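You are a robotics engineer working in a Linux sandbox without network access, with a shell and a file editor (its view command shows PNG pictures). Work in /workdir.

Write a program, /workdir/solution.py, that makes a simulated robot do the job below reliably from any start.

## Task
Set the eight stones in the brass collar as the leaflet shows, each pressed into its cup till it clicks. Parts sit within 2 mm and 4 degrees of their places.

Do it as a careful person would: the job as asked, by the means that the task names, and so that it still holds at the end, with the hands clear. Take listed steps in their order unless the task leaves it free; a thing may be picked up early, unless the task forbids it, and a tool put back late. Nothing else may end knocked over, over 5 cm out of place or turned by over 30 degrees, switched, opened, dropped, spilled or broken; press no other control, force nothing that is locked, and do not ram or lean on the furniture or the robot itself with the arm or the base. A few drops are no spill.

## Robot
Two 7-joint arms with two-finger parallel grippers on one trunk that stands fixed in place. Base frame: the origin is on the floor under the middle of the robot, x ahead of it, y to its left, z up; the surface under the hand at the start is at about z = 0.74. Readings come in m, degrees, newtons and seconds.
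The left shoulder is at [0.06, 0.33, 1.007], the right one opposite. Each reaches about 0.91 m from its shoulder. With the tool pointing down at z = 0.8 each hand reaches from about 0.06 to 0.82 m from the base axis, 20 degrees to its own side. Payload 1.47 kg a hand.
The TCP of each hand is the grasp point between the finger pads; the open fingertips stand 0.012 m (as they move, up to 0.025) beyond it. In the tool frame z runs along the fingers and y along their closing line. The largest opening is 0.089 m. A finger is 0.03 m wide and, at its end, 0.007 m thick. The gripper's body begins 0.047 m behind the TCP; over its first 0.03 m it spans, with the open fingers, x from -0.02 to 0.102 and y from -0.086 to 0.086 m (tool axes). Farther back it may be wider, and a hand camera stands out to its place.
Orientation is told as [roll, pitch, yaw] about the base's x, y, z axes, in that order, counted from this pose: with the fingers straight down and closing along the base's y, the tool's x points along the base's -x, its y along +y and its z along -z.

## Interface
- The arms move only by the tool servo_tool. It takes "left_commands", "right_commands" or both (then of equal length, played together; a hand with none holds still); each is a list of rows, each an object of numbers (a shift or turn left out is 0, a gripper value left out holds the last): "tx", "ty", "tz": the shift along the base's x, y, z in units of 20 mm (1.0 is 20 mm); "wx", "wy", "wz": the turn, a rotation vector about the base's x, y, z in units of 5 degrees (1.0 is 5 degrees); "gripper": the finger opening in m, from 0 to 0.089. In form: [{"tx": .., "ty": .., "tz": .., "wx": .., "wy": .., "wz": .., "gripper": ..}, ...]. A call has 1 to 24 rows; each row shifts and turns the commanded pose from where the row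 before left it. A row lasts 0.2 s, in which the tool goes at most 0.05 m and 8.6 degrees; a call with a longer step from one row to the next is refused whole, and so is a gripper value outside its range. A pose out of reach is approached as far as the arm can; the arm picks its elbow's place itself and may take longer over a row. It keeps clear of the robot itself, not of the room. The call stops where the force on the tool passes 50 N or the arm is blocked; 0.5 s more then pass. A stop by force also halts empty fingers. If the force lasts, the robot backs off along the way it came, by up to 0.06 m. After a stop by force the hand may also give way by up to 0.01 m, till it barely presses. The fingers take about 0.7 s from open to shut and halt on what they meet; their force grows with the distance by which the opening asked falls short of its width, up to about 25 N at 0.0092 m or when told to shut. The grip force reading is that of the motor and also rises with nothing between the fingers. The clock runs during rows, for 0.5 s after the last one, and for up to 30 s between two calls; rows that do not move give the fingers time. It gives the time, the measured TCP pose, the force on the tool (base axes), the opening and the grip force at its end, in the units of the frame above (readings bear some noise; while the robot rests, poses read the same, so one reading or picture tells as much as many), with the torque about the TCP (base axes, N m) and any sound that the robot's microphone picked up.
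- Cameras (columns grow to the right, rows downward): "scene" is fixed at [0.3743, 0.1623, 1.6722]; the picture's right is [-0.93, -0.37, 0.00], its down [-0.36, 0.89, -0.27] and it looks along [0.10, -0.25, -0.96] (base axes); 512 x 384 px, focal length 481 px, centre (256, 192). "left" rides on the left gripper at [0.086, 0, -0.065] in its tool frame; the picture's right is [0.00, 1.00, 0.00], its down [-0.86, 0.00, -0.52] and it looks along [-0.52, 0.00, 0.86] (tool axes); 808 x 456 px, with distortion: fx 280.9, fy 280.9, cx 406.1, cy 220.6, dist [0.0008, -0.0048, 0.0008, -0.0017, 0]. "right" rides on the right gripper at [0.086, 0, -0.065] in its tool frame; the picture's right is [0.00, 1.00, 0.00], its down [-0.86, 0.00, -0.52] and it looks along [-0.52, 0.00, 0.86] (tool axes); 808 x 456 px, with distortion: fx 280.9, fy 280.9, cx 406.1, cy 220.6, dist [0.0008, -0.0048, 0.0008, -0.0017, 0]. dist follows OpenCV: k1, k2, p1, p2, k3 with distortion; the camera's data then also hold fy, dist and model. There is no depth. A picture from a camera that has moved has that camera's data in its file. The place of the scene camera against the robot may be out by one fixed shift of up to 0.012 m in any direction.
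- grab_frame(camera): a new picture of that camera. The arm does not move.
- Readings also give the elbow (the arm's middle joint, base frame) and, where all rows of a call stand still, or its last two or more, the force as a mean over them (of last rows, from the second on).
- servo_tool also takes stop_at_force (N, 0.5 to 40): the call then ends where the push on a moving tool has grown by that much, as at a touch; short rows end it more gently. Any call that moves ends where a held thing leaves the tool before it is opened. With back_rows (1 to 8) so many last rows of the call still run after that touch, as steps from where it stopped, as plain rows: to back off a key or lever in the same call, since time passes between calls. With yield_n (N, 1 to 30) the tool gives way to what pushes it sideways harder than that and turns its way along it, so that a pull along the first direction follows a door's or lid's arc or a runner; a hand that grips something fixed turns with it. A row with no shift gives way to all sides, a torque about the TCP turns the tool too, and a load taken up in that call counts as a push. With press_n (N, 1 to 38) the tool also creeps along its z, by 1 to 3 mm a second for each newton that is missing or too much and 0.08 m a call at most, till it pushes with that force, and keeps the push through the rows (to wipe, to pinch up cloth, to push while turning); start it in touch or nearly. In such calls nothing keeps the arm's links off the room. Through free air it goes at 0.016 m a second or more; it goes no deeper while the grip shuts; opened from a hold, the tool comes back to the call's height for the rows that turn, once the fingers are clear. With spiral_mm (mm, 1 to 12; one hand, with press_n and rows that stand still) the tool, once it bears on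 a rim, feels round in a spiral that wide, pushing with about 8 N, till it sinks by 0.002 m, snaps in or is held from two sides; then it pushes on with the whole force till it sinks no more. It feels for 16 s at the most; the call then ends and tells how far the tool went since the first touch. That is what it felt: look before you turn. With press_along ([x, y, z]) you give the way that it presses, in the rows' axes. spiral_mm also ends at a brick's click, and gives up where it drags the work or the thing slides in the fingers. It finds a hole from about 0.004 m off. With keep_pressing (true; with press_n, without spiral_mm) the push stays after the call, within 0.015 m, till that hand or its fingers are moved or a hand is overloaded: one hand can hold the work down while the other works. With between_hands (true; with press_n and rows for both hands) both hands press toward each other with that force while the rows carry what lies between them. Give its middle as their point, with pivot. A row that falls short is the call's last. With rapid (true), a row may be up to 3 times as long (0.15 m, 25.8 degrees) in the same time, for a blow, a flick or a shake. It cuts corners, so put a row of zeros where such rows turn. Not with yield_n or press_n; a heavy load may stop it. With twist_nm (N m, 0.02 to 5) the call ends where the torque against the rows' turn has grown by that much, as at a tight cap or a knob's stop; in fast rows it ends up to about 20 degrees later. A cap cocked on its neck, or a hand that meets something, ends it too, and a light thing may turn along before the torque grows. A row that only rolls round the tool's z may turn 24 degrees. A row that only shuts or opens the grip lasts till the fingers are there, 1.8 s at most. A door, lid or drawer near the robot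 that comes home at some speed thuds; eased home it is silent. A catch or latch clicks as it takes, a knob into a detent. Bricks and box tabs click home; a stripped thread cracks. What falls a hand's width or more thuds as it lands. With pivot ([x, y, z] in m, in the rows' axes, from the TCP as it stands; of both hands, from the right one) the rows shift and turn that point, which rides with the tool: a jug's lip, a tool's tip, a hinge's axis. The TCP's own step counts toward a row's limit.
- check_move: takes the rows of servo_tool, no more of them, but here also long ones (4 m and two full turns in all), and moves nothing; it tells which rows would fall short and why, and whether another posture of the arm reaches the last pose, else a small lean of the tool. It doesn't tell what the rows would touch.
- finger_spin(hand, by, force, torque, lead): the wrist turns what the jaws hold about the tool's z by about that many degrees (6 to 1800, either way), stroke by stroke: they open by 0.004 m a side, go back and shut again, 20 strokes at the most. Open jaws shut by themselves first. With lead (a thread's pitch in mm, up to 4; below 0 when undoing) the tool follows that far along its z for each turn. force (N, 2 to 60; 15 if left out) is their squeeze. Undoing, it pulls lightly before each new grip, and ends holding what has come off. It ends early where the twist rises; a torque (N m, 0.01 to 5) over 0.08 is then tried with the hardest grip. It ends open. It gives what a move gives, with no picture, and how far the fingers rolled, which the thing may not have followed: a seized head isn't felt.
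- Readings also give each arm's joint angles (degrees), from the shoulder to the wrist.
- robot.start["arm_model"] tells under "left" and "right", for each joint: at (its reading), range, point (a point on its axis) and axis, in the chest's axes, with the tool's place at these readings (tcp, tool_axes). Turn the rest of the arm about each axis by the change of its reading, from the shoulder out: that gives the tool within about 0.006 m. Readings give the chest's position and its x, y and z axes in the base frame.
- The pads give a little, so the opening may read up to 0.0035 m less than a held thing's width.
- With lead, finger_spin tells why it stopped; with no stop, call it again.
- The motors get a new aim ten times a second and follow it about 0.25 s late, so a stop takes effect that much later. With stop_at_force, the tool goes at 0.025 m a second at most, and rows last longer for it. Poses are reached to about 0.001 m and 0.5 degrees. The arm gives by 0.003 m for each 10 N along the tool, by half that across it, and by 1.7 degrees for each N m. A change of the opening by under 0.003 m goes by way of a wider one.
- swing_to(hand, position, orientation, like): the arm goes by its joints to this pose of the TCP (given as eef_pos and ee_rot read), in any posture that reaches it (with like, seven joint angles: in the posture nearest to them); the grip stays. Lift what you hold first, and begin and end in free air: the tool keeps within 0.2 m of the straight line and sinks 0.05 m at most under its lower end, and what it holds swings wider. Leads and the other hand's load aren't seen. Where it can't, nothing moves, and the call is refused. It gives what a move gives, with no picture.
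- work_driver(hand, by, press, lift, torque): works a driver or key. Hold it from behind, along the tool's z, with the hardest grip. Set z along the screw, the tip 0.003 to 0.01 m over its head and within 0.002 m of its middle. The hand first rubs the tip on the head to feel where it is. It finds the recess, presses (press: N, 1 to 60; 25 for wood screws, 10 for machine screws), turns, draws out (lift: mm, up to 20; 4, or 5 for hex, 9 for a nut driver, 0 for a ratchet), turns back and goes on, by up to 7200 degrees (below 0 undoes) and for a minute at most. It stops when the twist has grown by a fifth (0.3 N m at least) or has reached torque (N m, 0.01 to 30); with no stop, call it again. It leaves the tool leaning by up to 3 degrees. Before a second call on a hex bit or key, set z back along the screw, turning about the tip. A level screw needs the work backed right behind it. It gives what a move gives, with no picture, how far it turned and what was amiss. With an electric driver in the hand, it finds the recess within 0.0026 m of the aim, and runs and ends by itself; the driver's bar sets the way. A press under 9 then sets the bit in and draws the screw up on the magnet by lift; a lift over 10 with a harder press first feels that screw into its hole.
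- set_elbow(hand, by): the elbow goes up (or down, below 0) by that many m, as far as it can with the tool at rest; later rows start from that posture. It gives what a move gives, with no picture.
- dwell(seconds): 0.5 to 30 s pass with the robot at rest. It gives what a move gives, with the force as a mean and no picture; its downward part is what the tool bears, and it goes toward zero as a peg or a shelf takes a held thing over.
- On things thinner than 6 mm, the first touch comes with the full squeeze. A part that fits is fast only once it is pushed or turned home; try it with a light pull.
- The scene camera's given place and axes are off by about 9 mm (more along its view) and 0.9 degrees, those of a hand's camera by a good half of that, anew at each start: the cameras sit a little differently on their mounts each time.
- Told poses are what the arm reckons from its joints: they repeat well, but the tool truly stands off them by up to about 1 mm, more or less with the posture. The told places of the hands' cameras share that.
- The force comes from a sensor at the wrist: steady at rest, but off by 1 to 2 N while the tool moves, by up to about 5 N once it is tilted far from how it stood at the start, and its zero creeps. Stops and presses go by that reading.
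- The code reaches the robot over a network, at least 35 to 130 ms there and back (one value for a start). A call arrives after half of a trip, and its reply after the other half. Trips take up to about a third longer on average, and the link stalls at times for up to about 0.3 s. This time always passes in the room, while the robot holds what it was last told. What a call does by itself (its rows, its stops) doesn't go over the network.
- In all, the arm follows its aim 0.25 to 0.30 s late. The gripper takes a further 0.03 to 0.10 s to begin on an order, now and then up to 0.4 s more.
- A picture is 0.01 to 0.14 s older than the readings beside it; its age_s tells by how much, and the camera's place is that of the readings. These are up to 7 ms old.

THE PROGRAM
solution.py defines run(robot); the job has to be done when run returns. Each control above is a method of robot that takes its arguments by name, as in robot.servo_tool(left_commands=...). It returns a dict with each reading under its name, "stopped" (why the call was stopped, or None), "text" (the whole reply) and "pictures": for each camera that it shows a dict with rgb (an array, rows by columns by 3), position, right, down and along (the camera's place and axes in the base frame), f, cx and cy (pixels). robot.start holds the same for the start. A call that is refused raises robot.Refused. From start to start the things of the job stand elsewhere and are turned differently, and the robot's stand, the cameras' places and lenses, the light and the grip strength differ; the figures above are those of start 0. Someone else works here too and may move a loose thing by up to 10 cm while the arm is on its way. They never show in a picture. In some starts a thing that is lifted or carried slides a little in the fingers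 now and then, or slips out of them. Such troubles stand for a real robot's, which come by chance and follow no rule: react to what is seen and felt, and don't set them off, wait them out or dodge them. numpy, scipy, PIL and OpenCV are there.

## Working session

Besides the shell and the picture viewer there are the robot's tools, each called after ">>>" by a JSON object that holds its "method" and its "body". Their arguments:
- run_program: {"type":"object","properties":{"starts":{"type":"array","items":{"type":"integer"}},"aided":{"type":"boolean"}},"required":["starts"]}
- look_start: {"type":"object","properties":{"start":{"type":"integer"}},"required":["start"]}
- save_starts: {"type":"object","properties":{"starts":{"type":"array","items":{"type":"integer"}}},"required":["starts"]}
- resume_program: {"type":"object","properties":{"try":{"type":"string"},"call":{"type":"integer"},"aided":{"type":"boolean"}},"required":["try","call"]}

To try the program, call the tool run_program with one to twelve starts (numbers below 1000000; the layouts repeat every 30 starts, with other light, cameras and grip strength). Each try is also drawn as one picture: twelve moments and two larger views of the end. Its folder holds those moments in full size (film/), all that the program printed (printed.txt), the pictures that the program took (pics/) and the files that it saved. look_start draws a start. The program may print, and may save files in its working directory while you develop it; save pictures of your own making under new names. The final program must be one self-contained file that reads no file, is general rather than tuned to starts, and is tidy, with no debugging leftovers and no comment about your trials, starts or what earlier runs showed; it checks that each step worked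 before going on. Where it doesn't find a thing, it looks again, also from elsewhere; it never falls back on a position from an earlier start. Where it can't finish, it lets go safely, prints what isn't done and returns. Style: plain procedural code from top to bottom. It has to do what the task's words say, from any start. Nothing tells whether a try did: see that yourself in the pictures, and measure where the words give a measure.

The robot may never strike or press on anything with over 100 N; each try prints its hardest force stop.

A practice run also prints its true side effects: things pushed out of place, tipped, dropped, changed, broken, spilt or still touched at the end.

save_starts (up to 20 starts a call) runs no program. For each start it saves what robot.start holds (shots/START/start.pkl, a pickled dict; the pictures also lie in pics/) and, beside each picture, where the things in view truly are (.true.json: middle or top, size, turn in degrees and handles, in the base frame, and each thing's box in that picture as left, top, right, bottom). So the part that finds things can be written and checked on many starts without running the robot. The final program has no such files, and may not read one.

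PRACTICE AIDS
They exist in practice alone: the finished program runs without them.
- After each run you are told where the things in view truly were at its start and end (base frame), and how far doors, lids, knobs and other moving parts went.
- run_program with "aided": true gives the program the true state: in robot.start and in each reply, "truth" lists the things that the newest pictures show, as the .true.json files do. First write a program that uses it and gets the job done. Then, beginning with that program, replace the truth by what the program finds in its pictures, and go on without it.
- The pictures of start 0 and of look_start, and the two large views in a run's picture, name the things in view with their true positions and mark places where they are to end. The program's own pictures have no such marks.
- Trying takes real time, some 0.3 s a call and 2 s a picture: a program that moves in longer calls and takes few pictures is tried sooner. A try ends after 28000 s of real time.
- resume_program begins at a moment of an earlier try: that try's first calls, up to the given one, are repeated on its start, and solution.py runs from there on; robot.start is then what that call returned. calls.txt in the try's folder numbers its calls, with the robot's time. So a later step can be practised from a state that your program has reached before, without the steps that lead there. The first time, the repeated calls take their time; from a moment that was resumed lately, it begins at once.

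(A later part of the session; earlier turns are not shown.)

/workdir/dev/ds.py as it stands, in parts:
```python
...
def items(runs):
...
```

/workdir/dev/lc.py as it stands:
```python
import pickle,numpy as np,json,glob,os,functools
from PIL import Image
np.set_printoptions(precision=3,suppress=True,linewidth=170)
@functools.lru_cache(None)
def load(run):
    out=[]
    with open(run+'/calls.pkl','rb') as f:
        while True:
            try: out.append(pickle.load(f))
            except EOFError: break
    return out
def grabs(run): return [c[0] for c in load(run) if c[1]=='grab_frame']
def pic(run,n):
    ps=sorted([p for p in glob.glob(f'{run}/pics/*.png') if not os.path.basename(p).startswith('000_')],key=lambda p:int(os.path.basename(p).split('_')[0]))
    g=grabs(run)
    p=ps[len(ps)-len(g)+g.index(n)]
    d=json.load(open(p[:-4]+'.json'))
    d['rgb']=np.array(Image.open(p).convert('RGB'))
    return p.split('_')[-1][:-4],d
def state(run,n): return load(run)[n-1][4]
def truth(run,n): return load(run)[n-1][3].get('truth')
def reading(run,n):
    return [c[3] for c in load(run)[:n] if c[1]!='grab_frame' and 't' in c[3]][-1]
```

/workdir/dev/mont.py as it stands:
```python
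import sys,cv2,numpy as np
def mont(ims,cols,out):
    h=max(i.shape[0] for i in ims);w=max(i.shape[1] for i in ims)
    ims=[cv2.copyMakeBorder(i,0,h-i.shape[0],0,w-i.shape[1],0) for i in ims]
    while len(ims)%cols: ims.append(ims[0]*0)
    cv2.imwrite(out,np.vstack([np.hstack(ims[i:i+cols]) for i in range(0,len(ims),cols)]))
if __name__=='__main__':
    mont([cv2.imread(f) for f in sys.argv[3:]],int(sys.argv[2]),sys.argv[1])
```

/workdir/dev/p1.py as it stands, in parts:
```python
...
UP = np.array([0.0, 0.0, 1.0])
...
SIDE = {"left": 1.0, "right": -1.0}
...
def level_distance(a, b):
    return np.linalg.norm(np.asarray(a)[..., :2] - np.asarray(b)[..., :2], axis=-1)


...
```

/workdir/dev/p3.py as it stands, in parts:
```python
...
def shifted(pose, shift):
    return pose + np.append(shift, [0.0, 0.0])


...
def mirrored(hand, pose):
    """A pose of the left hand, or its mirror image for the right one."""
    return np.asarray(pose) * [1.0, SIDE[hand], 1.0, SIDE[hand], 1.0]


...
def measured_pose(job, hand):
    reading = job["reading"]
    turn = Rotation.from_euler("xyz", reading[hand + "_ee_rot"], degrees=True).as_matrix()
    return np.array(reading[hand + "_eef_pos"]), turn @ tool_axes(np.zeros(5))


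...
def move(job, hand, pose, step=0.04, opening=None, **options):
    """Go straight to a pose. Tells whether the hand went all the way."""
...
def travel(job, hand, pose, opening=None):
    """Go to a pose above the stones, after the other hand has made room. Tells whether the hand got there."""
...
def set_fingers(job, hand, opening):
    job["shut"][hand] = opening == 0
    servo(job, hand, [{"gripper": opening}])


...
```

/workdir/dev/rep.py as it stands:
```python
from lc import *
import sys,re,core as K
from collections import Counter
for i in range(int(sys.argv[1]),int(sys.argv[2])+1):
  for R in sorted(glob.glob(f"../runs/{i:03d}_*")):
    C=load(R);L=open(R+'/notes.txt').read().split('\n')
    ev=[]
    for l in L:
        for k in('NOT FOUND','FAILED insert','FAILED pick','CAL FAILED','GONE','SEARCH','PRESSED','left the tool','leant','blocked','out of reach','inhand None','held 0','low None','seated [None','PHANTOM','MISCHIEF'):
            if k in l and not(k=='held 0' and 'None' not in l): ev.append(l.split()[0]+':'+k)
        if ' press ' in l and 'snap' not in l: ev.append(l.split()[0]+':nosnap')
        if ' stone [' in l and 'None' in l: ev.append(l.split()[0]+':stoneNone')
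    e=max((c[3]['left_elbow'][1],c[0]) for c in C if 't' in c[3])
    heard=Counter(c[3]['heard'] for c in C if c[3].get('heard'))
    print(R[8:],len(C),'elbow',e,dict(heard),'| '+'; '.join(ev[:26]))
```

```bash
cd /workdir/dev; python3 rep.py 18 18; grep -n "PLAN\|FAILED\|lie\|seated" ../runs/018_start45/notes.txt | cut -c1-190 | head -120
```

```text
018_start33 396 elbow (0.4241, 176) {'snap': 8} | 166:FAILED pick; 197:left the tool; 197:FAILED insert
018_start36 361 elbow (0.4561, 1) {'snap': 8} | 119:GONE
018_start38 340 elbow (0.459, 1) {'snap': 8} | 
018_start40 347 elbow (0.3992, 8) {'snap': 8} | 
018_start41 407 elbow (0.3808, 1) {'snap': 8} | 128:FAILED pick; 133:NOT FOUND; 311:left the tool; 311:FAILED insert
018_start43 355 elbow (0.4209, 156) {'snap': 8} | 
018_start44 370 elbow (0.3851, 6) {'snap': 8} | 91:left the tool; 91:FAILED insert
018_start45 1385 elbow (0.4919, 1) {'snap': 8} | 32:CAL FAILED; 59:SEARCH; 76:FAILED pick; 92:SEARCH; 109:FAILED pick; 136:FAILED pick; 160:FAILED pick; 166:SEARCH; 180:SEARCH; 194:left the tool; 194:FAILED insert; 201:SEARCH; 215:SEARCH; 230:FAILED pick; 237:SEARCH; 252:SEARCH; 279:left the tool; 335:left the tool; 340:FAILED pick; 344:NOT FOUND; 360:left the tool; 365:FAILED pick; 389:FAILED pick; 393:NOT FOUND; 439:SEARCH; 454:left the tool
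4:32 CAL FAILED
8:42 PLAN red left 0 [0. 0. 0.005 0.] 0.62 [0.553 -0.087 0.77 31.8 0.] [0.494 0.165 0.772 48.2 0.]
9:56 lie [[[0. 0. 1.0] 0.341 -1.2 0.165] [[-0. -0. -1.0] 0.376 -5.4 0.919]] 0.961
13:61 PLAN red left 0 [0. 0. 0.005 0.] 0.322 [0.554 -0.087 0.77 31.8 0.] [0.493 0.165 0.772 48.2 0.]
17:76 FAILED pick
19:80 PLAN red left 0 [0. 0. 0.005 0.] 0.347 [0.554 -0.086 0.77 52.9 0.] [0.495 0.166 0.772 51.4 0.]
20:89 lie [[[0. 0. 1.0] 0.327 -1.5 0.48] [[-0. -0. -1.0] 0.357 -5.7 0.929]] 0.953
24:94 PLAN red left 0 [0. 0. 0.005 0.] 0.344 [0.554 -0.085 0.77 53.0 0.] [0.493 0.164 0.772 51.1 0.]
27:109 FAILED pick
29:113 PLAN red left 0 [0. 0. 0.005 0.] 0.408 [0.557 -0.089 0.77 10.9 0.] [0.495 0.165 0.772 48.3 0.]
30:122 lie [[[0. 0. 1.0] 0.479 -1.6 0.635] [[-0. -0. -1.0] 0.514 -5.7 1.1]] 0.978
31:122 PLAN red left 0 [0. 0. 0.005 0.] 0.405 [0.558 -0.088 0.77 10.9 0.] [0.495 0.165 0.772 48.3 0.]
34:136 FAILED pick
36:140 PLAN red left 0 [0. 0. 0.005 0.] 0.446 [0.559 -0.091 0.77 73.9 0.] [0.496 0.166 0.772 51.4 0.]
37:149 lie [[[0. 0. 1.0] 0.365 -2.3 0.591] [[-0. -0. -1.0] 0.427 -6.4 1.1]] 0.969
38:149 PLAN red left 0 [0. 0. 0.005 0.] 0.439 [0.56 -0.09 0.77 73.9 0.] [0.496 0.166 0.772 51.4 0.]
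41:160 FAILED pick
45:168 PLAN red left 0 [0. 0. 0.005 0.] 0.522 [0.565 -0.094 0.77 95.0 0.] [0.494 0.164 0.772 51.1 0.]
46:178 lie [[[0. 0. 1.0] 0.41 -1.7 0.576] [[-0. -0. -1.0] 0.402 -5.9 0.991]] 0.964
49:182 PLAN red left 0 [0. 0. 0.005 0.] 0.515 [0.565 -0.093 0.77 95.1 0.] [0.493 0.164 0.772 51.1 0.]
53:194 FAILED insert missed
57:203 PLAN red left 0 [0. 0. 0.005 0.] 0.541 [0.562 -0.095 0.77 94.7 0.] [0.493 0.164 0.772 51.0 0.]
58:213 lie [[[0. 0. 1.0] 0.338 -1.7 0.503] [[-0. -0. -1.0] 0.339 -5.9 0.934]] 0.967
61:217 PLAN red left 0 [0. 0. 0.005 0.] 0.538 [0.562 -0.095 0.77 94.8 0.] [0.493 0.164 0.772 51.1 0.]
64:230 FAILED pick
68:239 PLAN red left 0 [0. 0. 0.005 0.] 0.366 [0.571 -0.098 0.77 32.0 0.] [0.494 0.165 0.772 48.1 0.]
69:249 lie [[[0. 0. 1.0] 0.365 -1.5 0.517] [[-0. -0. -1.0] 0.389 -5.7 0.958]] 0.958
72:254 PLAN red left 0 [0. 0. 0.005 0.] 0.361 [0.572 -0.098 0.77 32.1 0.] [0.494 0.164 0.772 48.1 0.]
79:278    ! servo_tool [stopped in row 1 (left hand): the force on the tool changed by as much as was asked; the commanded pose now lies on the row's line, as far along as th]
82:281    ! servo_tool [stopped in row 2 (left hand): the force on the tool changed by as much as was asked; the commanded pose now lies on the row's line, as far along as th]
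84:286 seated [[0 0.813 0.657 0.95]]
85:286 PLAN teal left 1 [0. 0. 0.005 0.] 0.179 [0.64 0.225 0.77 58.7 0.] [0.471 0.151 0.772 30.5 0.]
86:295 lie [[[0. 0. 1.0] 0.275 -1.2 0.099] [[-0. -0. -1.0] 0.292 -4.7 0.758]] 0.95
87:295 PLAN teal left 1 [0. 0. 0.005 0.] 0.179 [0.64 0.226 0.77 58.8 0.] [0.471 0.151 0.772 30.5 0.]
96:322 seated [[1 0.205 0.581 0.942]]
97:322 PLAN teal left 2 [8.0 0.007 0.005 1.2] 2.9 [0.692 -0.013 0.772 -1.6 8.0] [0.537 0.165 0.774 28.6 8.0]
98:329 lie [[[0. 0. 1.0] 0.333 -0.897 0.123] [[-0. -0. -1.0] 0.397 -4.3 0.826]] 0.95
99:329 PLAN teal left 2 [8.0 0.007 0.005 1.2] 2.7 [0.691 -0.011 0.772 -1.5 8.0] [0.537 0.165 0.774 28.6 8.0]
103:340 FAILED pick
105:344 PLAN teal left 2 [8.0 0.007 0.005 1.2] 3.3 [0.693 -0.009 0.772 19.6 8.0] [0.537 0.165 0.774 28.6 8.0]
106:352 lie [[[0. 0. 1.0] 0.318 -1.7 0.484] [[-0. -0. -1.0] 0.375 -4.9 0.87]] 0.967
107:352 PLAN teal left 2 [8.0 0.007 0.005 1.2] 3.4 [0.694 -0.009 0.772 19.7 8.0] [0.537 0.165 0.774 28.6 8.0]
111:365 FAILED pick
113:369 PLAN teal left 2 [8.0 0.007 0.005 1.2] 4.0 [0.697 -0.014 0.772 -1.5 8.0] [0.537 0.166 0.774 28.8 8.0]
114:377 lie [[[0. 0. 1.0] 0.33 -1.5 0.485] [[-0. -0. -1.0] 0.395 -4.9 0.881]] 0.979
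115:377 PLAN teal left 2 [8.0 0.007 0.005 1.2] 4.1 [0.698 -0.013 0.772 -1.4 8.0] [0.537 0.166 0.774 28.8 8.0]
118:389 FAILED pick
120:393 PLAN teal right None [12.0 0.005 0.002 0.5] 4.6 [0.697 -0.021 0.77 -10.2 12.0] [0.46 -0.02 0.77 -25.2 12.0]
121:404 lie [[[0. 0. 1.0] 0.434 -0.278 0.462] [[-0. -0. -1.0] 0.547 -3.6 0.902]] 0.983
122:404 PLAN teal right None [12.0 0.005 0.002 0.5] 4.7 [0.699 -0.022 0.77 -10.3 12.0] [0.46 -0.02 0.77 -25.2 12.0]
125:417    ! servo_tool [stopped in row 10 (right hand): the force on the tool changed by as much as was asked; the commanded pose now lies on the row's line, as far along as ]
127:424 PLAN teal left 2 [0. 0. 0.005 0.] 0.668 [0.459 -0.02 0.77 27.7 0.] [0.534 0.163 0.772 10.6 0.]
128:437 lie [[[0. 0. 1.0] 0.428 -0.621 0.49] [[-0. -0. -1.0] 0.439 -4.1 0.844]] 0.969
131:441 PLAN teal left 2 [0. 0. 0.005 0.] 0.369 [0.458 -0.019 0.77 27.7 0.] [0.533 0.161 0.772 10.4 0.]
135:454 FAILED insert missed
137:458 PLAN teal left None [0. 0. 0.007 2.0] 4.8 [0.516 0.127 0.772 81.1 0.] [0.46 -0.02 0.772 30.8 0.]
138:469 lie [[[0. 0. 1.0] 0.504 3.0 0.504] [[-0. -0. -1.0] 0.477 -0.418 0.518]] 0.95
139:469 PLAN teal left None [0. 0. 0.005 1.0] 3.8 [0.514 0.128 0.773 81.0 0.] [0.46 -0.02 0.77 30.8 0.]
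142:481    ! servo_tool [stopped in row 10 (left hand): the force on the tool changed by as much as was asked; the commanded pose now lies on the row's line, as far along as t]
144:488 PLAN teal left 2 [0. 0. 0.005 0.] 0.37 [0.462 -0.02 0.77 27.9 0.] [0.535 0.163 0.772 10.6 0.]
145:497 lie [[[0. 0. 1.0] 0.524 2.4 0.761] [[-0. -0. -1.0] 0.48 -1.1 0.586]] 0.956
148:501 PLAN teal left None [18.0 -0.007 0.002 0.] 2.4 [0.447 -0.027 0.77 21.8 18.0] [0.47 -0.007 0.766 51.8 -62.0]
151:515 FAILED pick
153:519 PLAN teal left 2 [0. 0. 0.005 0.] 0.436 [0.482 -0.015 0.77 50.7 0.] [0.534 0.163 0.772 10.6 0.]
154:529 lie [[[0. 0. 1.0] 0.587 2.5 0.842] [[-0. -0. -1.0] 0.567 -0.846 0.652]] 0.942
155:529 PLAN teal left None [18.0 -0.007 0.002 0.] 2.5 [0.467 -0.025 0.77 35.4 18.0] [0.43 0.014 0.766 53.5 -62.0]
159:543    ! servo_tool [stopped in row 10 (left hand): the force on the tool changed by as much as was asked; the commanded pose now lies on the row's line, as far along as t]
161:550 PLAN teal left 2 [0. 0. 0.005 0.] 0.368 [0.422 -0.004 0.77 26.4 0.] [0.534 0.163 0.772 10.6 0.]
162:560 lie [[[0. 0. 1.0] 1.0 4.4 1.4] [[-0.669 -0.743 0.] 0.604 -0.197 0.624]] 0.925
163:560 PLAN teal left None [0. -0.01 0.006 0.] 2.5 [0.415 -0.008 0.772 47.6 0.] [0.43 0.014 0.766 53.5 -62.0]
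167:574    ! servo_tool [stopped in row 10 (left hand): the force on the tool changed by as much as was asked; the commanded pose now lies on the row's line, as far along as t]
169:581 PLAN teal left 2 [0. 0. 0.005 0.] 0.369 [0.426 0.004 0.77 27.3 0.] [0.534 0.163 0.772 10.6 0.]
171:592 lie [[[0. 0. 1.0] 0.369 -0.607 0.43] [[-0. -0. -1.0] 0.46 -4.0 0.864]] 0.964
172:592 PLAN teal left 2 [0. 0. 0.005 0.] 0.369 [0.423 0.004 0.77 27.0 0.] [0.534 0.163 0.772 10.6 0.]
176:603 FAILED insert missed
178:607 PLAN teal left 2 [0. 0.007 0.005 0.5] 0.947 [0.491 0.087 0.77 9.1 0.] [0.54 0.166 0.772 25.6 0.]
179:617 lie [[[0. 0. 1.0] 0.925 3.7 1.3] [[0.105 -0.995 0.] 0.534 0.074 0.542]] 0.797
180:617 PLAN teal left None [0. -0.01 0.006 0.] 2.7 [0.484 0.077 0.772 96.1 0.] [0.429 0.014 0.766 56.5 -62.0]
184:629    ! servo_tool [stopped in row 10 (left hand): the force on the tool changed by as much as was asked; the commanded pose now lies on the row's line, as far along as t]
186:636 PLAN teal left 2 [0. 0. 0.005 0.] 0.369 [0.424 0.005 0.77 27.2 0.] [0.534 0.163 0.772 10.6 0.]
187:646 lie [[[0. 0. 1.0] 0.384 -0.703 0.455] [[-0. -0. -1.0] 0.444 -4.2 0.862]] 0.956
188:646 PLAN teal left 2 [0. 0. 0.005 0.] 0.369 [0.421 0.005 0.77 27.0 0.] [0.534 0.163 0.772 10.6 0.]
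197:674 seated [[2 0.601 0.826 0.933]]
198:674 PLAN purple left 3 [0. 0. 0.005 0.] 0.125 [0.549 0.307 0.77 66.4 0.] [0.452 0.132 0.772 42.2 0.]
199:684 lie [[[0. 0. 1.0] 0.178 -0.419 -0.08] [[-0. -0. -1.0] 0.205 -3.2 0.523]] 0.992
200:684 PLAN purple left 3 [0. 0. 0.005 0.] 0.126 [0.549 0.308 0.77 66.5 0.] [0.452 0.132 0.772 42.2 0.]
209:711 seated [[3 0.334 0.689 0.917]]
210:711 PLAN purple right None [0. 0. 0.003 0.] 2.9 [0.458 -0.157 0.768 -45.5 0.] [0.46 -0.04 0.768 -36.1 0.]
211:724 lie [[[0. 0. 1.0] 0.172 -0.241 -0.104] [[-0. -0. -1.0] 0.201 -2.9 0.488]] 0.956
212:724 PLAN purple right None [0. 0. 0.003 0.] 2.9 [0.459 -0.158 0.768 -45.7 0.] [0.46 -0.04 0.768 -36.1 0.]
215:735    ! servo_tool [stopped in row 10 (right hand): the force on the tool changed by as much as was asked; the commanded pose now lies on the row's line, as far along as ]
217:742 PLAN purple left 4 [0. 0. 0.005 0.] 0.804 [0.46 -0.041 0.77 44.2 0.] [0.562 0.153 0.772 160.6 0.]
218:754 lie [[[0. 0. 1.0] 0.291 -1.1 0.399] [[-0. -0. -1.0] 0.292 -3.7 0.665]] 0.958
219:754 PLAN purple left 4 [0. 0. 0.005 0.] 0.504 [0.46 -0.04 0.77 44.2 0.] [0.562 0.153 0.772 160.6 0.]
228:782 seated [[4 0.467 0.623 0.983]]
229:782 PLAN green left 5 [0. -0.007 0.005 0.5] 0.763 [0.67 0.046 0.77 14.4 0.] [0.436 0.107 0.772 39.2 0.]
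230:791 lie [[[0. 0. 1.0] 0.511 -1.3 0.341] [[-0. -0. -1.0] 0.471 -3.3 0.799]] 0.967
231:791 PLAN green left 5 [0. -0.007 0.005 0.5] 0.79 [0.67 0.046 0.77 14.4 0.] [0.436 0.107 0.772 39.2 0.]
235:804 FAILED pick
237:808 PLAN green left 5 [0. -0.007 0.005 0.5] 1.0 [0.673 0.041 0.77 35.2 0.] [0.436 0.108 0.772 39.3 0.]
238:817 lie [[[0. 0. 1.0] 0.388 -1.5 0.542] [[-0. -0. -1.0] 0.386 -3.5 0.739]] 0.953
239:817 PLAN green left 5 [0. -0.007 0.005 0.5] 1.0 [0.674 0.041 0.77 35.3 0.] [0.436 0.108 0.772 39.3 0.]
243:828 FAILED pick
245:832 PLAN green left 5 [0. -0.007 0.005 0.5] 1.5 [0.676 0.038 0.77 56.2 0.] [0.438 0.107 0.772 54.3 0.]
246:841 lie [[[0. 0. 1.0] 0.409 -1.7 0.574] [[-0. -0. -1.0] 0.394 -3.7 0.76]] 0.939
247:841 PLAN green left 5 [0. -0.007 0.005 0.5] 1.6 [0.677 0.038 0.77 56.3 0.] [0.438 0.107 0.772 54.3 0.]
250:853 FAILED pick
252:857 PLAN green left 5 [0. -0.007 0.005 0.5] 1.7 [0.676 0.041 0.77 14.2 0.] [0.437 0.107 0.772 39.3 0.]
254:867 lie [[[0. 0. 1.0] 0.438 -1.5 0.593] [[-0. -0. -1.0] 0.465 -3.5 0.815]] 0.942
255:867 PLAN green left 5 [0. -0.007 0.005 0.5] 1.7 [0.676 0.041 0.77 14.3 0.] [0.437 0.107 0.772 39.3 0.]
259:877 FAILED insert missed
261:882 PLAN green left 5 [0. -0.007 0.005 0.5] 1.7 [0.676 0.04 0.77 11.1 0.] [0.436 0.108 0.772 39.3 0.]
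262:891 lie [[[0. 0. 1.0] 0.908 -0.099 0.918] [[0.309 -0.951 0.] 0.662 -1.4 0.804]] 0.936
263:891 PLAN green left None [0. 0. 0.003 0.] 4.8 [0.683 0.043 0.768 107.2 0.] [0.42 -0. 0.768 29.5 0.]
266:906    ! servo_tool [stopped in row 10 (left hand): the force on the tool changed by as much as was asked; the commanded pose now lies on the row's line, as far along as t]
268:913 PLAN green left 5 [0. -0.007 0.005 0.5] 0.605 [0.415 -0.003 0.77 26.6 0.] [0.436 0.106 0.772 39.1 0.]
269:923 lie [[[0. 0. 1.0] 0.7 -1.3 0.826] [[0.914 0.407 0.] 0.43 -0.339 0.463]] 0.958
270:923 PLAN green right None [0. -0.01 0.003 0.] 3.3 [0.43 0.004 0.768 -155.5 0.] [0.429 -0.014 0.766 -56.5 -62.0]
274:941    ! servo_tool [stopped in row 10 (right hand): the force on the tool changed by as much as was asked; the commanded pose now lies on the row's line, as far along as ]
278:953 PLAN green left 5 [0. -0.007 0.005 0.5] 0.606 [0.417 -0.013 0.77 25.9 0.] [0.434 0.105 0.772 38.8 0.]
```

```bash
cd /workdir/dev; head -32 ../runs/018_start45/notes.txt | cut -c1-260; grep -h " cal " ../runs/018_*/notes.txt ../runs/017_*/notes.txt| cut -c1-200; cat lc.py t8.py; ls ../runs/018_start45/pics | head -40
```

```text
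8 leaflet [0.737 0.14 -1.3] 0.868
10 elbow left 0.12 0.023 [0.8 -0.5 -0.5]
19 cal left 3 [513.7 82.9 103.1] [0.368 3.2 -9.5 -11.1 2.2 2.0] 904 0.249 [0.337 0.171 0.291]
32 CAL FAILED
42 cal right 3 [514.3 81.8 103.5] [0.905 5.4 -6.0 -5.9 5.1 -9.1] 872 0.253 [0.04 0.122 0.11]
42 leaflet [0.74 0.14 -1.3] 0.904
42 loose [[red [553.4 -86.6]] [teal [687.6 -11.4]] [teal [641.3 223.6]] [purple [550.8 307.5]] [purple [458.5 -157.5]] [green [719.1 -143.7]] [green [677.1 48.8]] [blue [682.5 281.2]]]
42 PLAN red left 0 [0. 0. 0.005 0.] 0.62 [0.553 -0.087 0.77 31.8 0.] [0.494 0.165 0.772 48.2 0.]
56 lie [[[0. 0. 1.0] 0.341 -1.2 0.165] [[-0. -0. -1.0] 0.376 -5.4 0.919]] 0.961
59 elbow left 0.052 0.051 [0.1 0.3 0.8]
59 SEARCH left [0.45 0.2 1.1 5.0 0.]
61 collar [512.9 81.2 103.1] [0.025 -0.131 0.357 0.73 1.7 -1.7] 155 0.285
61 PLAN red left 0 [0. 0. 0.005 0.] 0.322 [0.554 -0.087 0.77 31.8 0.] [0.493 0.165 0.772 48.2 0.]
62 elbow left 0.051 0.051 [0. 0. 0.]
68 low [0.594 0.34 0.] 0.94 0.958
73 held 0. [0.561 0.139 36.8] [-1.0 -1.4 0.] 0.724 0.358
76 FAILED pick
80 collar [514.8 82.3 103.0] [0.003 -0.05 -0.145 0.687 0.85 -1.0] 257 0.24
80 PLAN red left 0 [0. 0. 0.005 0.] 0.347 [0.554 -0.086 0.77 52.9 0.] [0.495 0.166 0.772 51.4 0.]
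89 lie [[[0. 0. 1.0] 0.327 -1.5 0.48] [[-0. -0. -1.0] 0.357 -5.7 0.929]] 0.953
92 elbow left 0.056 0.012 [0.1 -0.5 -0.3]
92 SEARCH left [0.45 0.2 1.1 5.0 0.]
94 collar [512.7 80.6 103.1] [0.085 -0.158 0.493 0.089 0.913 0.439] 180 0.272
94 PLAN red left 0 [0. 0. 0.005 0.] 0.344 [0.554 -0.085 0.77 53.0 0.] [0.493 0.164 0.772 51.1 0.]
99 low [0.776 0.115 0.] 0.661 0.967
106 held 0. [0.216 -0.829 36.6] [0.293 -3.8 0.] 0.684 0.308
109 FAILED pick
113 collar [514.6 81.7 102.9] [0.051 -0.206 0.121 0.139 -1.2 -2.0] 196 0.243
113 PLAN red left 0 [0. 0. 0.005 0.] 0.408 [0.557 -0.089 0.77 10.9 0.] [0.495 0.165 0.772 48.3 0.]
122 lie [[[0. 0. 1.0] 0.479 -1.6 0.635] [[-0. -0. -1.0] 0.514 -5.7 1.1]] 0.978
122 PLAN red left 0 [0. 0. 0.005 0.] 0.405 [0.558 -0.088 0.77 10.9 0.] [0.495 0.165 0.772 48.3 0.]
126 low [2.7 0.014 0.] 0.677 0.975
18 cal left 3 [459.1 -98.1 119.1] [-0.047 -7.3 1.1 -8.6 1.1 0.676] 879 0.258 [0.089 0.127 0.206]
32 cal right 3 [459.0 -98.1 119.1] [-1.8 1.1 -1.2 0.269 -0.092 0.305] 956 0.233 [0.165 0.049 0.114]
20 cal left 3 [618.5 180.9 260.6] [-3.5 -0.589 3.3 8.5 -5.0 -0.93] 882 0.25 [0.154 0.212 0.162]
33 cal right 3 [620.1 181.0 259.3] [-0.668 2.1 -4.2 -7.9 -7.8 -0.014] 894 0.247 [0.107 0.085 0.175]
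21 cal left 3 [462.8 -36.9 -2.2] [2.2 0.267 -3.2 4.2 -1.9 -0.639] 910 0.248 [0.198 0.17 0.052]
34 cal right 3 [462.1 -36.7 357.5] [-2.8 -1.8 1.6 -8.7 8.0 5.2] 900 0.25 [0.072 0.118 0.058]
20 cal left 3 [583.7 34.4 263.2] [-3.2 1.6 2.0 6.5 4.4 3.5] 861 0.244 [0.069 0.094 0.092]
33 cal right 3 [583.8 34.6 263.1] [3.9 -1.3 3.8 -0.068 -3.9 -2.9] 862 0.249 [0.165 0.096 0.157]
20 cal left 3 [571.6 22.2 270.2] [-0.612 4.9 13.5 0.221 0.197 0.589] 899 0.253 [0.087 0.145 0.086]
33 cal right 3 [570.7 22.3 270.1] [-1.4 1.5 6.2 -7.2 3.6 1.5] 876 0.257 [0.048 0.103 0.077]
19 cal left 3 [485.4 51.2 269.7] [-0.282 2.7 3.6 -5.0 3.1 1.1] 883 0.242 [0.07 0.063 0.062]
33 cal right 3 [485.9 51.3 269.2] [4.8 -1.6 -1.5 -6.0 1.7 -0.085] 874 0.254 [0.059 0.099 0.053]
20 cal left 3 [545.8 52.3 351.2] [2.1 4.4 4.6 -3.9 -9.4 -8.5] 941 0.26 [0.156 0.255 0.152]
34 cal right 3 [546.1 53.5 351.0] [0.654 3.7 1.3 6.5 6.1 3.1] 912 0.255 [0.061 0.089 0.04]
19 cal left 3 [513.7 82.9 103.1] [0.368 3.2 -9.5 -11.1 2.2 2.0] 904 0.249 [0.337 0.171 0.291]
42 cal right 3 [514.3 81.8 103.5] [0.905 5.4 -6.0 -5.9 5.1 -9.1] 872 0.253 [0.04 0.122 0.11]
21 cal left 3 [626.4 -5.0 145.6] [-2.1 -3.1 -1.4 -1.4 10.8 6.7] 908 0.242 [0.115 0.145 0.201]
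34 cal right 3 [627.3 -5.3 145.5] [1.6 -0.004 6.7 8.1 2.7 2.0] 893 0.242 [0.185 0.165 0.079]
21 cal left 3 [435.7 4.1 349.4] [7.1 -1.6 -3.8 -1.6 -4.6 -1.7] 952 0.256 [0.098 0.184 0.119]
34 cal right 3 [435.7 4.7 348.6] [4.5 -2.2 12.7 -3.7 3.4 3.3] 883 0.267 [0.105 0.244 0.286]
import pickle,numpy as np,json,glob,os,functools
from PIL import Image
np.set_printoptions(precision=3,suppress=True,linewidth=170)
@functools.lru_cache(None)
def load(run):
    out=[]
    with open(run+'/calls.pkl','rb') as f:
        while True:
            try: out.append(pickle.load(f))
            except EOFError: break
    return out
def grabs(run): return [c[0] for c in load(run) if c[1]=='grab_frame']
def pic(run,n):
    ps=sorted([p for p in glob.glob(f'{run}/pics/*.png') if not os.path.basename(p).startswith('000_')],key=lambda p:int(os.path.basename(p).split('_')[0]))
    g=grabs(run)
    p=ps[len(ps)-len(g)+g.index(n)]
    d=json.load(open(p[:-4]+'.json'))
    d['rgb']=np.array(Image.open(p).convert('RGB'))
    return p.split('_')[-1][:-4],d
def state(run,n): return load(run)[n-1][4]
def truth(run,n): return load(run)[n-1][3].get('truth')
def reading(run,n):
    return [c[3] for c in load(run)[:n] if c[1]!='grab_frame' and 't' in c[3]][-1]
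from lc import *
import core as K, cv2,sys
from mont import mont
R='../runs/'+sys.argv[1]
PAL=np.array([[0,0,0],[90,130,90],[255,255,255],[220,170,30],[255,0,0],[0,220,220],[170,0,220],[0,200,0],[0,0,255],[99,99,99]],np.uint8)
ims=[]
for n in map(int,sys.argv[2:]):
    h,d=pic(R,n); j=state(R,n)
    v=K.remounted(K.read_picture(d),j['mount'][h])
    im=d['rgb'][...,::-1].copy()
    if j['collar'] is not None:
        m=K.trace_collar(v,j['collar'],3,j['filled'])
        print(n,'doubt',K.collar_doubt(v,j['collar']),len(m[0]),np.median(np.abs(K.collar_misses(v,j['collar'],m))) if len(m[0]) else None)
        for p in K.project(v,K.to_base(j['collar'],K.collar_curves()[0])): cv2.circle(im,tuple(np.round(p).astype(int).tolist()),0,(255,0,0),-1)
        for p in m[1]: cv2.circle(im,tuple(np.round(p).astype(int).tolist()),1,(0,0,255),-1)
    ims+=[im,PAL[v['labels']][...,::-1]]
mont(ims,2,'a.png')
000_left.json
000_left.png
000_right.json
000_right.png
000_scene.json
000_scene.png
004_left.json
004_left.png
009_right.json
009_right.png
015_left.json
015_left.png
019_left.json
019_left.png
023_left.json
023_left.png
032_right.json
032_right.png
036_right.json
036_right.png
040_right.json
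040_right.png
045_right.json
045_right.png
049_right.json
049_right.png
053_right.json
053_right.png
063_left.json
063_left.png
067_left.json
067_left.png
070_left.json
070_left.png
076_left.json
076_left.png
085_left.json
085_left.png
091_left.json
091_left.png
```

```bash
cd /workdir/dev; cat tr.py; python3 - <<'E'
from lc import *
R='../runs/018_start45'
for c in load(R)[62:77]+load(R)[94:110]:
    n,name,k,d,_=c
    if name=='grab_frame': print(n,'grab');continue
    rows=k.get('left_commands',[])
    s=np.sum([[r.get(a,0) for a in('tx','ty','tz')] for r in rows],axis=0)*20 if rows else ''
    print(n,name,len(rows),s,[r['gripper'] for r in rows if 'gripper' in r],{a:b for a,b in k.items() if 'comm' not in a},'|',d['left_eef_pos'],d['left_ee_rot'],d['left_ft_force'],d['left_width'],d['left_finger_force'],d['stopped'])
E
```

```text
from lc import *
import sys,core as K
R='../runs/'+sys.argv[1];a,b=int(sys.argv[2]),int(sys.argv[3]);names=sys.argv[4].split(',')
for n,f,k,d,j in load(R)[a-1:b]:
    h=k.get('hand') or k.get('camera') or ('left' if 'left_commands' in k else 'right' if 'right_commands' in k else None)
    if f=='grab_frame':
        print(n,'PIC',[(t['name'][:6],np.array(t['centre'])*1000,t.get('yaw')) for t in d.get('truth') or [] if any(x in t['name'] for x in names)])
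    elif h: print(n,f[:5],h[0],K.hand_pose({'reading':d},h)*[1000,1000,1000,1,1],d[h+'_ft_force'],'w',d[h+'_width'],d.get('heard',''),str(d['stopped'] or '')[:30],'t',d['t'])
    else: print(n,f,d.get('heard',''))
63 servo_tool 6 [  52.156 -143.982 -130.15 ] [0.041999999999999996] {} | [0.5027, 0.054, 0.9315] [0.1, 0.0, 18.7] [0.0, 0.3, 0.1] 0.0422 0.1 None
64 servo_tool 6 [  51.956 -143.082 -131.35 ] [0.041999999999999996] {} | [0.5549, -0.0879, 0.8002] [-0.2, 0.0, 31.7] [0.0, 0.1, 0.2] 0.0422 0.1 None
65 servo_tool 1 [-0.394  0.418 -0.85 ] [] {'stop_at_force': 8} | [0.5542, -0.0877, 0.7982] [-0.2, 0.0, 31.7] [0.0, 0.2, 0.1] 0.0422 0.0 None
66 servo_tool 6 [  0.   0. -28.] [] {'stop_at_force': 5} | [0.5548, -0.0876, 0.7705] [-0.2, 0.0, 31.8] [-0.1, -0.2, -0.1] 0.0422 0.1 None
67 dwell 0  [] {'seconds': 0.5} | [0.5545, -0.0877, 0.7702] [-0.2, 0.0, 31.7] [0.2, 0.0, 0.0] 0.0422 0.2 None
68 grab
69 servo_tool 1 [-0.668  0.425  0.15 ] [] {'stop_at_force': 8} | [0.5535, -0.0875, 0.7706] [-0.2, 0.0, 31.7] [0.1, 0.1, 0.2] 0.0422 0.0 None
70 servo_tool 1 [0 0 0] [0.03] {} | [0.554, -0.0867, 0.7704] [-0.2, 0.0, 31.7] [0.0, 0.2, 0.0] 0.03 0.0 None
71 servo_tool 1 [0 0 0] [0.0] {} | [0.5556, -0.0876, 0.7768] [-0.6, -0.2, 31.8] [-0.1, 0.1, 7.2] 0.0 21.7 None
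72 dwell 0  [] {'seconds': 0.5} | [0.5556, -0.0876, 0.7768] [-0.6, -0.2, 31.8] [-0.2, 0.3, 7.3] 0.0 22.0 None
73 grab
74 servo_tool 2 [ 1.962 -0.644  6.3  ] [] {} | [0.5552, -0.0873, 0.777] [-0.2, 0.0, 31.7] [-0.4, 0.1, 0.4] 0.0 22.2 None
75 servo_tool 1 [0 0 0] [0.0055] {} | [0.5554, -0.0878, 0.7774] [-0.2, 0.0, 31.7] [-0.2, -0.5, 1.2] 0.0059 0.1 None
76 servo_tool 3 [-0.2 -0.2 33.7] [] {} | [0.5552, -0.0876, 0.8108] [-0.2, 0.0, 31.7] [-0.2, -0.4, -0.2] 0.0059 0.2 None
77 servo_tool 1 [0 0 0] [0.088] {} | [0.5554, -0.0876, 0.8107] [-0.2, 0.0, 31.7] [-0.1, 0.0, -0.1] 0.0877 0.1 None
95 servo_tool 6 [  52.331 -142.959 -130.7  ] [0.041999999999999996] {} | [0.5022, 0.0575, 0.93] [0.0, 0.1, 28.8] [-0.2, 0.1, 0.1] 0.0422 0.1 None
96 servo_tool 6 [  51.931 -142.459 -130.8  ] [0.041999999999999996] {} | [0.5548, -0.085, 0.7989] [0.1, 0.0, 52.9] [-0.4, 0.1, -0.2] 0.0422 0.2 None
97 servo_tool 6 [  0.   0. -28.] [] {'stop_at_force': 5} | [0.5549, -0.0852, 0.7704] [0.1, 0.0, 53.0] [-0.1, 0.3, -0.1] 0.0422 0.2 None
98 dwell 0  [] {'seconds': 0.5} | [0.5549, -0.0852, 0.7705] [0.1, 0.0, 52.9] [-0.2, 0.3, -0.3] 0.0422 0.1 None
99 grab
100 servo_tool 1 [-0.688 -0.401  0.   ] [] {'stop_at_force': 8} | [0.5543, -0.0864, 0.7705] [0.1, 0.0, 52.9] [-0.4, 0.4, -0.1] 0.0422 0.0 None
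101 servo_tool 1 [-0.204  0.345  0.   ] [] {'stop_at_force': 8} | [0.5533, -0.0856, 0.7699] [0.1, 0.0, 52.9] [0.1, 0.4, -0.2] 0.0422 0.0 None
102 servo_tool 1 [ 0.296 -0.055  0.3  ] [] {'stop_at_force': 8} | [0.5535, -0.0857, 0.7703] [0.1, 0.0, 52.9] [0.0, 0.3, -0.4] 0.0422 0.0 None
103 servo_tool 1 [0 0 0] [0.03] {} | [0.5543, -0.0861, 0.7706] [0.1, 0.0, 52.9] [-0.2, 0.8, 0.1] 0.03 0.1 None
104 servo_tool 1 [0 0 0] [0.0] {} | [0.556, -0.0878, 0.7766] [-0.4, 0.0, 52.9] [0.5, -1.4, 6.2] 0.0 20.3 None
105 dwell 0  [] {'seconds': 0.5} | [0.556, -0.0878, 0.7766] [-0.5, 0.0, 52.9] [0.5, -1.8, 6.2] 0.0 20.7 None
106 grab
107 servo_tool 2 [ 2.108 -2.09   6.1  ] [] {} | [0.5558, -0.0875, 0.7769] [-0.1, 0.0, 52.9] [-0.1, -0.1, 0.4] 0.0 21.0 None
108 servo_tool 1 [0 0 0] [0.0055] {} | [0.5561, -0.0878, 0.777] [-0.2, 0.0, 53.0] [0.0, -0.4, 1.6] 0.0059 0.2 None
109 servo_tool 3 [ 0.1  0.  33.9] [] {} | [0.5558, -0.0871, 0.81] [-0.1, 0.0, 52.9] [-0.3, 0.1, -0.3] 0.0059 0.1 None
110 servo_tool 1 [0 0 0] [0.088] {} | [0.556, -0.0874, 0.8104] [-0.2, 0.0, 52.9] [0.0, -0.3, -0.2] 0.0877 0.1 None
```

```bash
cd /workdir/dev; cat mont.py; rm -f a.png; python3 - <<'E'
from lc import *
import cv2
from mont import mont
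R='../runs/018_start45'
ims=[]
for n in (68,73,99,106):
    h,d=pic(R,n); ims.append(cv2.resize(d['rgb'][100:300,290:520,::-1],None,fx=2.5,fy=2.5,interpolation=cv2.INTER_CUBIC))
mont(ims,2,'a.png')
E
grep -h " press \| held " ../runs/018_start45/notes.txt | cut -c1-150 | head -70
```

```text
import sys,cv2,numpy as np
def mont(ims,cols,out):
    h=max(i.shape[0] for i in ims);w=max(i.shape[1] for i in ims)
    ims=[cv2.copyMakeBorder(i,0,h-i.shape[0],0,w-i.shape[1],0) for i in ims]
    while len(ims)%cols: ims.append(ims[0]*0)
    cv2.imwrite(out,np.vstack([np.hstack(ims[i:i+cols]) for i in range(0,len(ims),cols)]))
if __name__=='__main__':
    mont([cv2.imread(f) for f in sys.argv[3:]],int(sys.argv[2]),sys.argv[1])
73 held 0. [0.561 0.139 36.8] [-1.0 -1.4 0.] 0.724 0.358
106 held 0. [0.216 -0.829 36.6] [0.293 -3.8 0.] 0.684 0.308
133 held 0. [0.124 -0.697 36.4] [-2.9 -2.6 0.] 0.502 0.3
157 held 0. [0.585 -3.3 36.9] [0.647 -4.7 0.] 0.778 0.383
193 held 0.023 [-0.816 -0.974 33.7] [-0.536 -1.1 0.] 0.761 0.942
194    ! servo_tool [stopped in row 3 (left hand): the held thing left the tool; the commanded pose is now the measured one]
227 held 0. [0.348 -1.9 36.9] [1.8 -3.4 0.] 0.892 0.308
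266 held 0.026 [-0.963 -0.612 30.3] [-1.5 -0.941 0.] 0.838 0.942
279    ! servo_tool [heard: snap stopped in row 2 (left hand): the held thing left the tool; the commanded pose is now the measured one]
279 press 0.003 snap [1.6 -0.533 8.4] [-0.4 0.6 1.5]
303 held 0.022 [0.411 -0.972 29.9] [0.017 -0.859 0.] 0.578 0.975
316 press 0.003 snap [0.296 -0.379 0.242] [-3.3 1.8 8.1]
335    ! servo_tool [stopped in row 1 (left hand): the held thing left the tool; the commanded pose is now the measured one]
337 held 0. [8.3 1.6 35.8] [-2.6 1.1 0.369] 0.583 0.508
360    ! servo_tool [stopped in row 1 (left hand): the held thing left the tool; the commanded pose is now the measured one]
362 held 0. [7.4 -2.2 35.4] [-1.5 -3.7 0.206] 0.976 0.542
386 held 0. [5.5 -4.0 35.5] [-3.5 -4.7 0.488] 0.991 0.5
413 held 0.022 [5.9 -0.333 29.6] [-0.187 -0.899 0.04] 0.54 0.767
451 held 0.022 [-0.265 -0.814 30.4] [-0.642 -0.875 0.] 0.876 0.825
454    ! servo_tool [stopped in row 5 (left hand): the held thing left the tool; the commanded pose is now the measured one]
478 held 0.021 [0.254 -0.423 30.8] [0.275 -0.569 0.] 0.628 0.958
512 held 0. [1.8 -3.7 31.3] [3.7 -3.6 -1.2] 0.963 0.
539 held 0.022 [-2.6 -0.85 32.6] [-0.252 -0.001 0.082] 0.871 0.908
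570 held 0.022 [-10.6 -0.51 32.2] [-0.381 -1.4 0.] 0.605 0.608
601 held 0.022 [0.495 -0.503 30.8] [-0.887 -0.192 0.] 0.808 0.817
603    ! servo_tool [stopped in row 5 (left hand): the held thing left the tool; the commanded pose is now the measured one]
625 held 0.023 [-10.3 -0.942 31.9] [0.067 -0.268 0.] 0.61 0.775
655 held 0.022 [-0.454 -0.266 30.1] [-0.455 -0.661 0.] 0.825 0.742
668 press 0.003 snap [1.0 -0.371 0.004] [-2.4 1.9 7.3]
692 held 0.018 [0.649 -0.823 30.4] [0.116 -0.819 0.] 0.465 0.983
705 press 0.003 snap [0.443 -0.021 0.207] [-3.0 2.1 8.2]
732 held 0.018 [0.112 -0.1 27.9] [-0.492 0.113 0.] 0.311 0.85
764 held 0.018 [0.242 -0.612 29.9] [0.327 -0.704 0.] 0.798 0.65
776 press 0.003 snap [-0.03 -0.131 -0.493] [-0.4 0.9 5.4]
801 held 0. [-3.9 -2.3 34.0] [1.3 -2.7 0.] 0.767 0.
802    ! servo_tool [stopped in row 1 (left hand): the held thing left the tool; the commanded pose is now the measured one]
825 held 0. [-0.03 4.5 34.0] [5.2 3.2 0.] 0.729 0.
826    ! servo_tool [stopped in row 1 (left hand): the held thing left the tool; the commanded pose is now the measured one]
850 held 0. [-6.0 5.0 33.9] [0.343 3.4 0.] 1.0 0.008
876 held 0.014 [-6.4 -0.506 30.7] [-1.2 -0.7 0.] 0.754 0.567
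877    ! servo_tool [stopped in row 3 (left hand): the held thing left the tool; the commanded pose is now the measured one]
902 held 0.014 [-0.547 -0.803 28.2] [-1.0 -0.849 0.] 0.556 0.692
937 held 0.014 [-11.0 -0.191 27.4] [-1.0 0.391 0.] 0.687 0.567
971 held 0. [4.1 -2.4 32.0] [7.9 -3.3 -2.6] 1.0 0.15
998 held 0. [2.7 0.67 35.0] [5.8 -1.2 -1.9] 0.818 0.058
1027 held 0.014 [-10.8 0.511 27.3] [-0.587 0.36 0.] 0.531 0.517
1061 held 0.014 [-6.3 -0.792 30.1] [0.1 -1.3 0.] 0.71 0.35
1073 press 0.003 snap [-0.028 -0.257 0.244] [-3.1 2.4 6.8]
1106 held 0.014 [6.8 0.269 29.8] [-0.649 0.31 0.] 0.719 0.575
1120 press 0.003  [0.153 0.081 -0.143] [0.6 -1.0 4.4]
1121 press 0.006  [0.153 0.081 -0.143] [-0.1 -1.2 6.9]
1122 press 0.009  [0.153 0.081 -0.243] [-2.1 -2.9 11.0]
1132 press 0.003  [-0.063 0.573 -0.157] [-0.5 0.3 4.3]
1133 press 0.006  [0.037 0.573 -0.257] [-2.4 -1.8 8.1]
1134 press 0.009  [0.137 0.673 -0.257] [-4.1 -3.5 12.4]
1147 press 0.003  [0.422 0.528 0.14] [-0.9 -1.5 5.2]
1148 press 0.006  [0.522 0.628 0.04] [-1.9 -2.2 8.8]
1149 press 0.009  [0.622 0.628 0.04] [-4.0 -4.1 12.8]
1181 held 0.014 [-8.3 0.008 30.4] [0.039 0.159 0.016] 0.403 0.8
1213 held 0.014 [-6.4 -0.539 30.2] [-0.122 -0.431 0.] 0.642 0.575
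1240 held 0.016 [-7.6 -1.5 28.1] [0.778 -1.7 0.] 0.913 0.5
1270 held 0.014 [-12.1 -0.18 28.0] [-2.8 -0.056 0.] 0.695 0.142
1299 held 0.014 [-7.4 -0.513 30.1] [-1.6 -0.296 0.] 0.646 0.517
1310 press 0.003 snap [0.377 0.023 -0.329] [-3.4 1.9 5.4]
1337 held 0. [1.2 -1.0 35.7] [-1.2 -0.89 0.] 0.513 0.175
1361 held 0.02 [0.442 -0.698 30.0] [0.158 -0.455 0.] 0.359 0.983
1374 press 0.003 snap [0.232 -0.323 1.1] [-5.5 2.5 10.7]
```

View /workdir/dev/a.png

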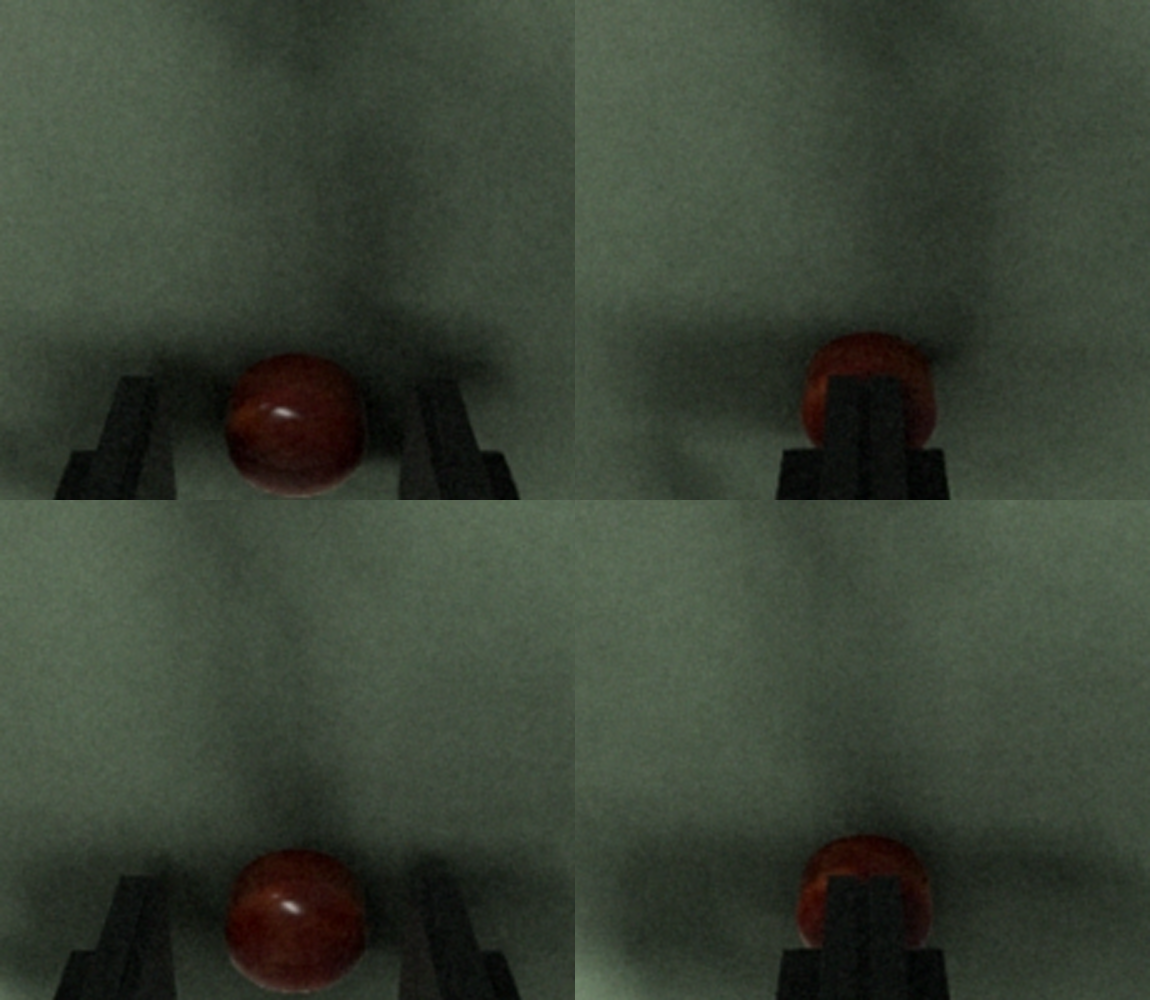

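```bash
cd /workdir/dev; cat p1.py p2.py p3.py > ../solution.py; cat >> ../solution.py <<'E'

def note(*a): pass
def run(robot):
    job = {"robot": robot, "reading": robot.start, "sounds": "", "busy": None, "leaflet": np.array([0.69,0,0]), "shut": dict.fromkeys(SIDE, False)}
    job["aim"] = {hand: measured_pose(job, hand) for hand in SIDE}
    T=[t for t in robot.start['truth']]
    def free(p):
        for d in sorted(itertools.product(np.arange(-.1,.1,.02),repeat=2),key=lambda d:np.hypot(*d)):
            q=np.array(p)+d
            if q[0]<0.59 and q[0]>.37 and all(level_distance(q,t['centre'])>(0.13 if 'collar' in t['name'] else .05) for t in T): return q
    for hand in SIDE:
        for p,yaw,ops in(((.42,.28),40,(0,.018,.030,.042)),((.55,-.12),30,(.03,)),((.55,-.12),130,(.03,))):
            q=free(mirrored(hand,[*p,0,0,0])[:2])
            if q is None: continue
            pose=np.array([*q,.80,yaw*SIDE[hand],0])
            travel(job,hand,pose,ops[0])
            out=[]
            for o in ops:
                set_fingers(job,hand,o)
                move(job,hand,shifted(pose,-.027*UP),.005,stop_at_force=5)
                f0=job['reading'][hand+'_ft_force'][2]
                move(job,hand,shifted(pose,-.046*UP),.001,stop_at_force=3)
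                r=job['reading']
                out.append((o,round((r[hand+'_eef_pos'][2]-.74)*1000,1),round(r[hand+'_ft_force'][2]-f0,1)))
                move(job,hand,shifted(pose,-.027*UP),.005)
            print(hand,q.round(2),yaw,out)
E
```

```text
(no output)
```

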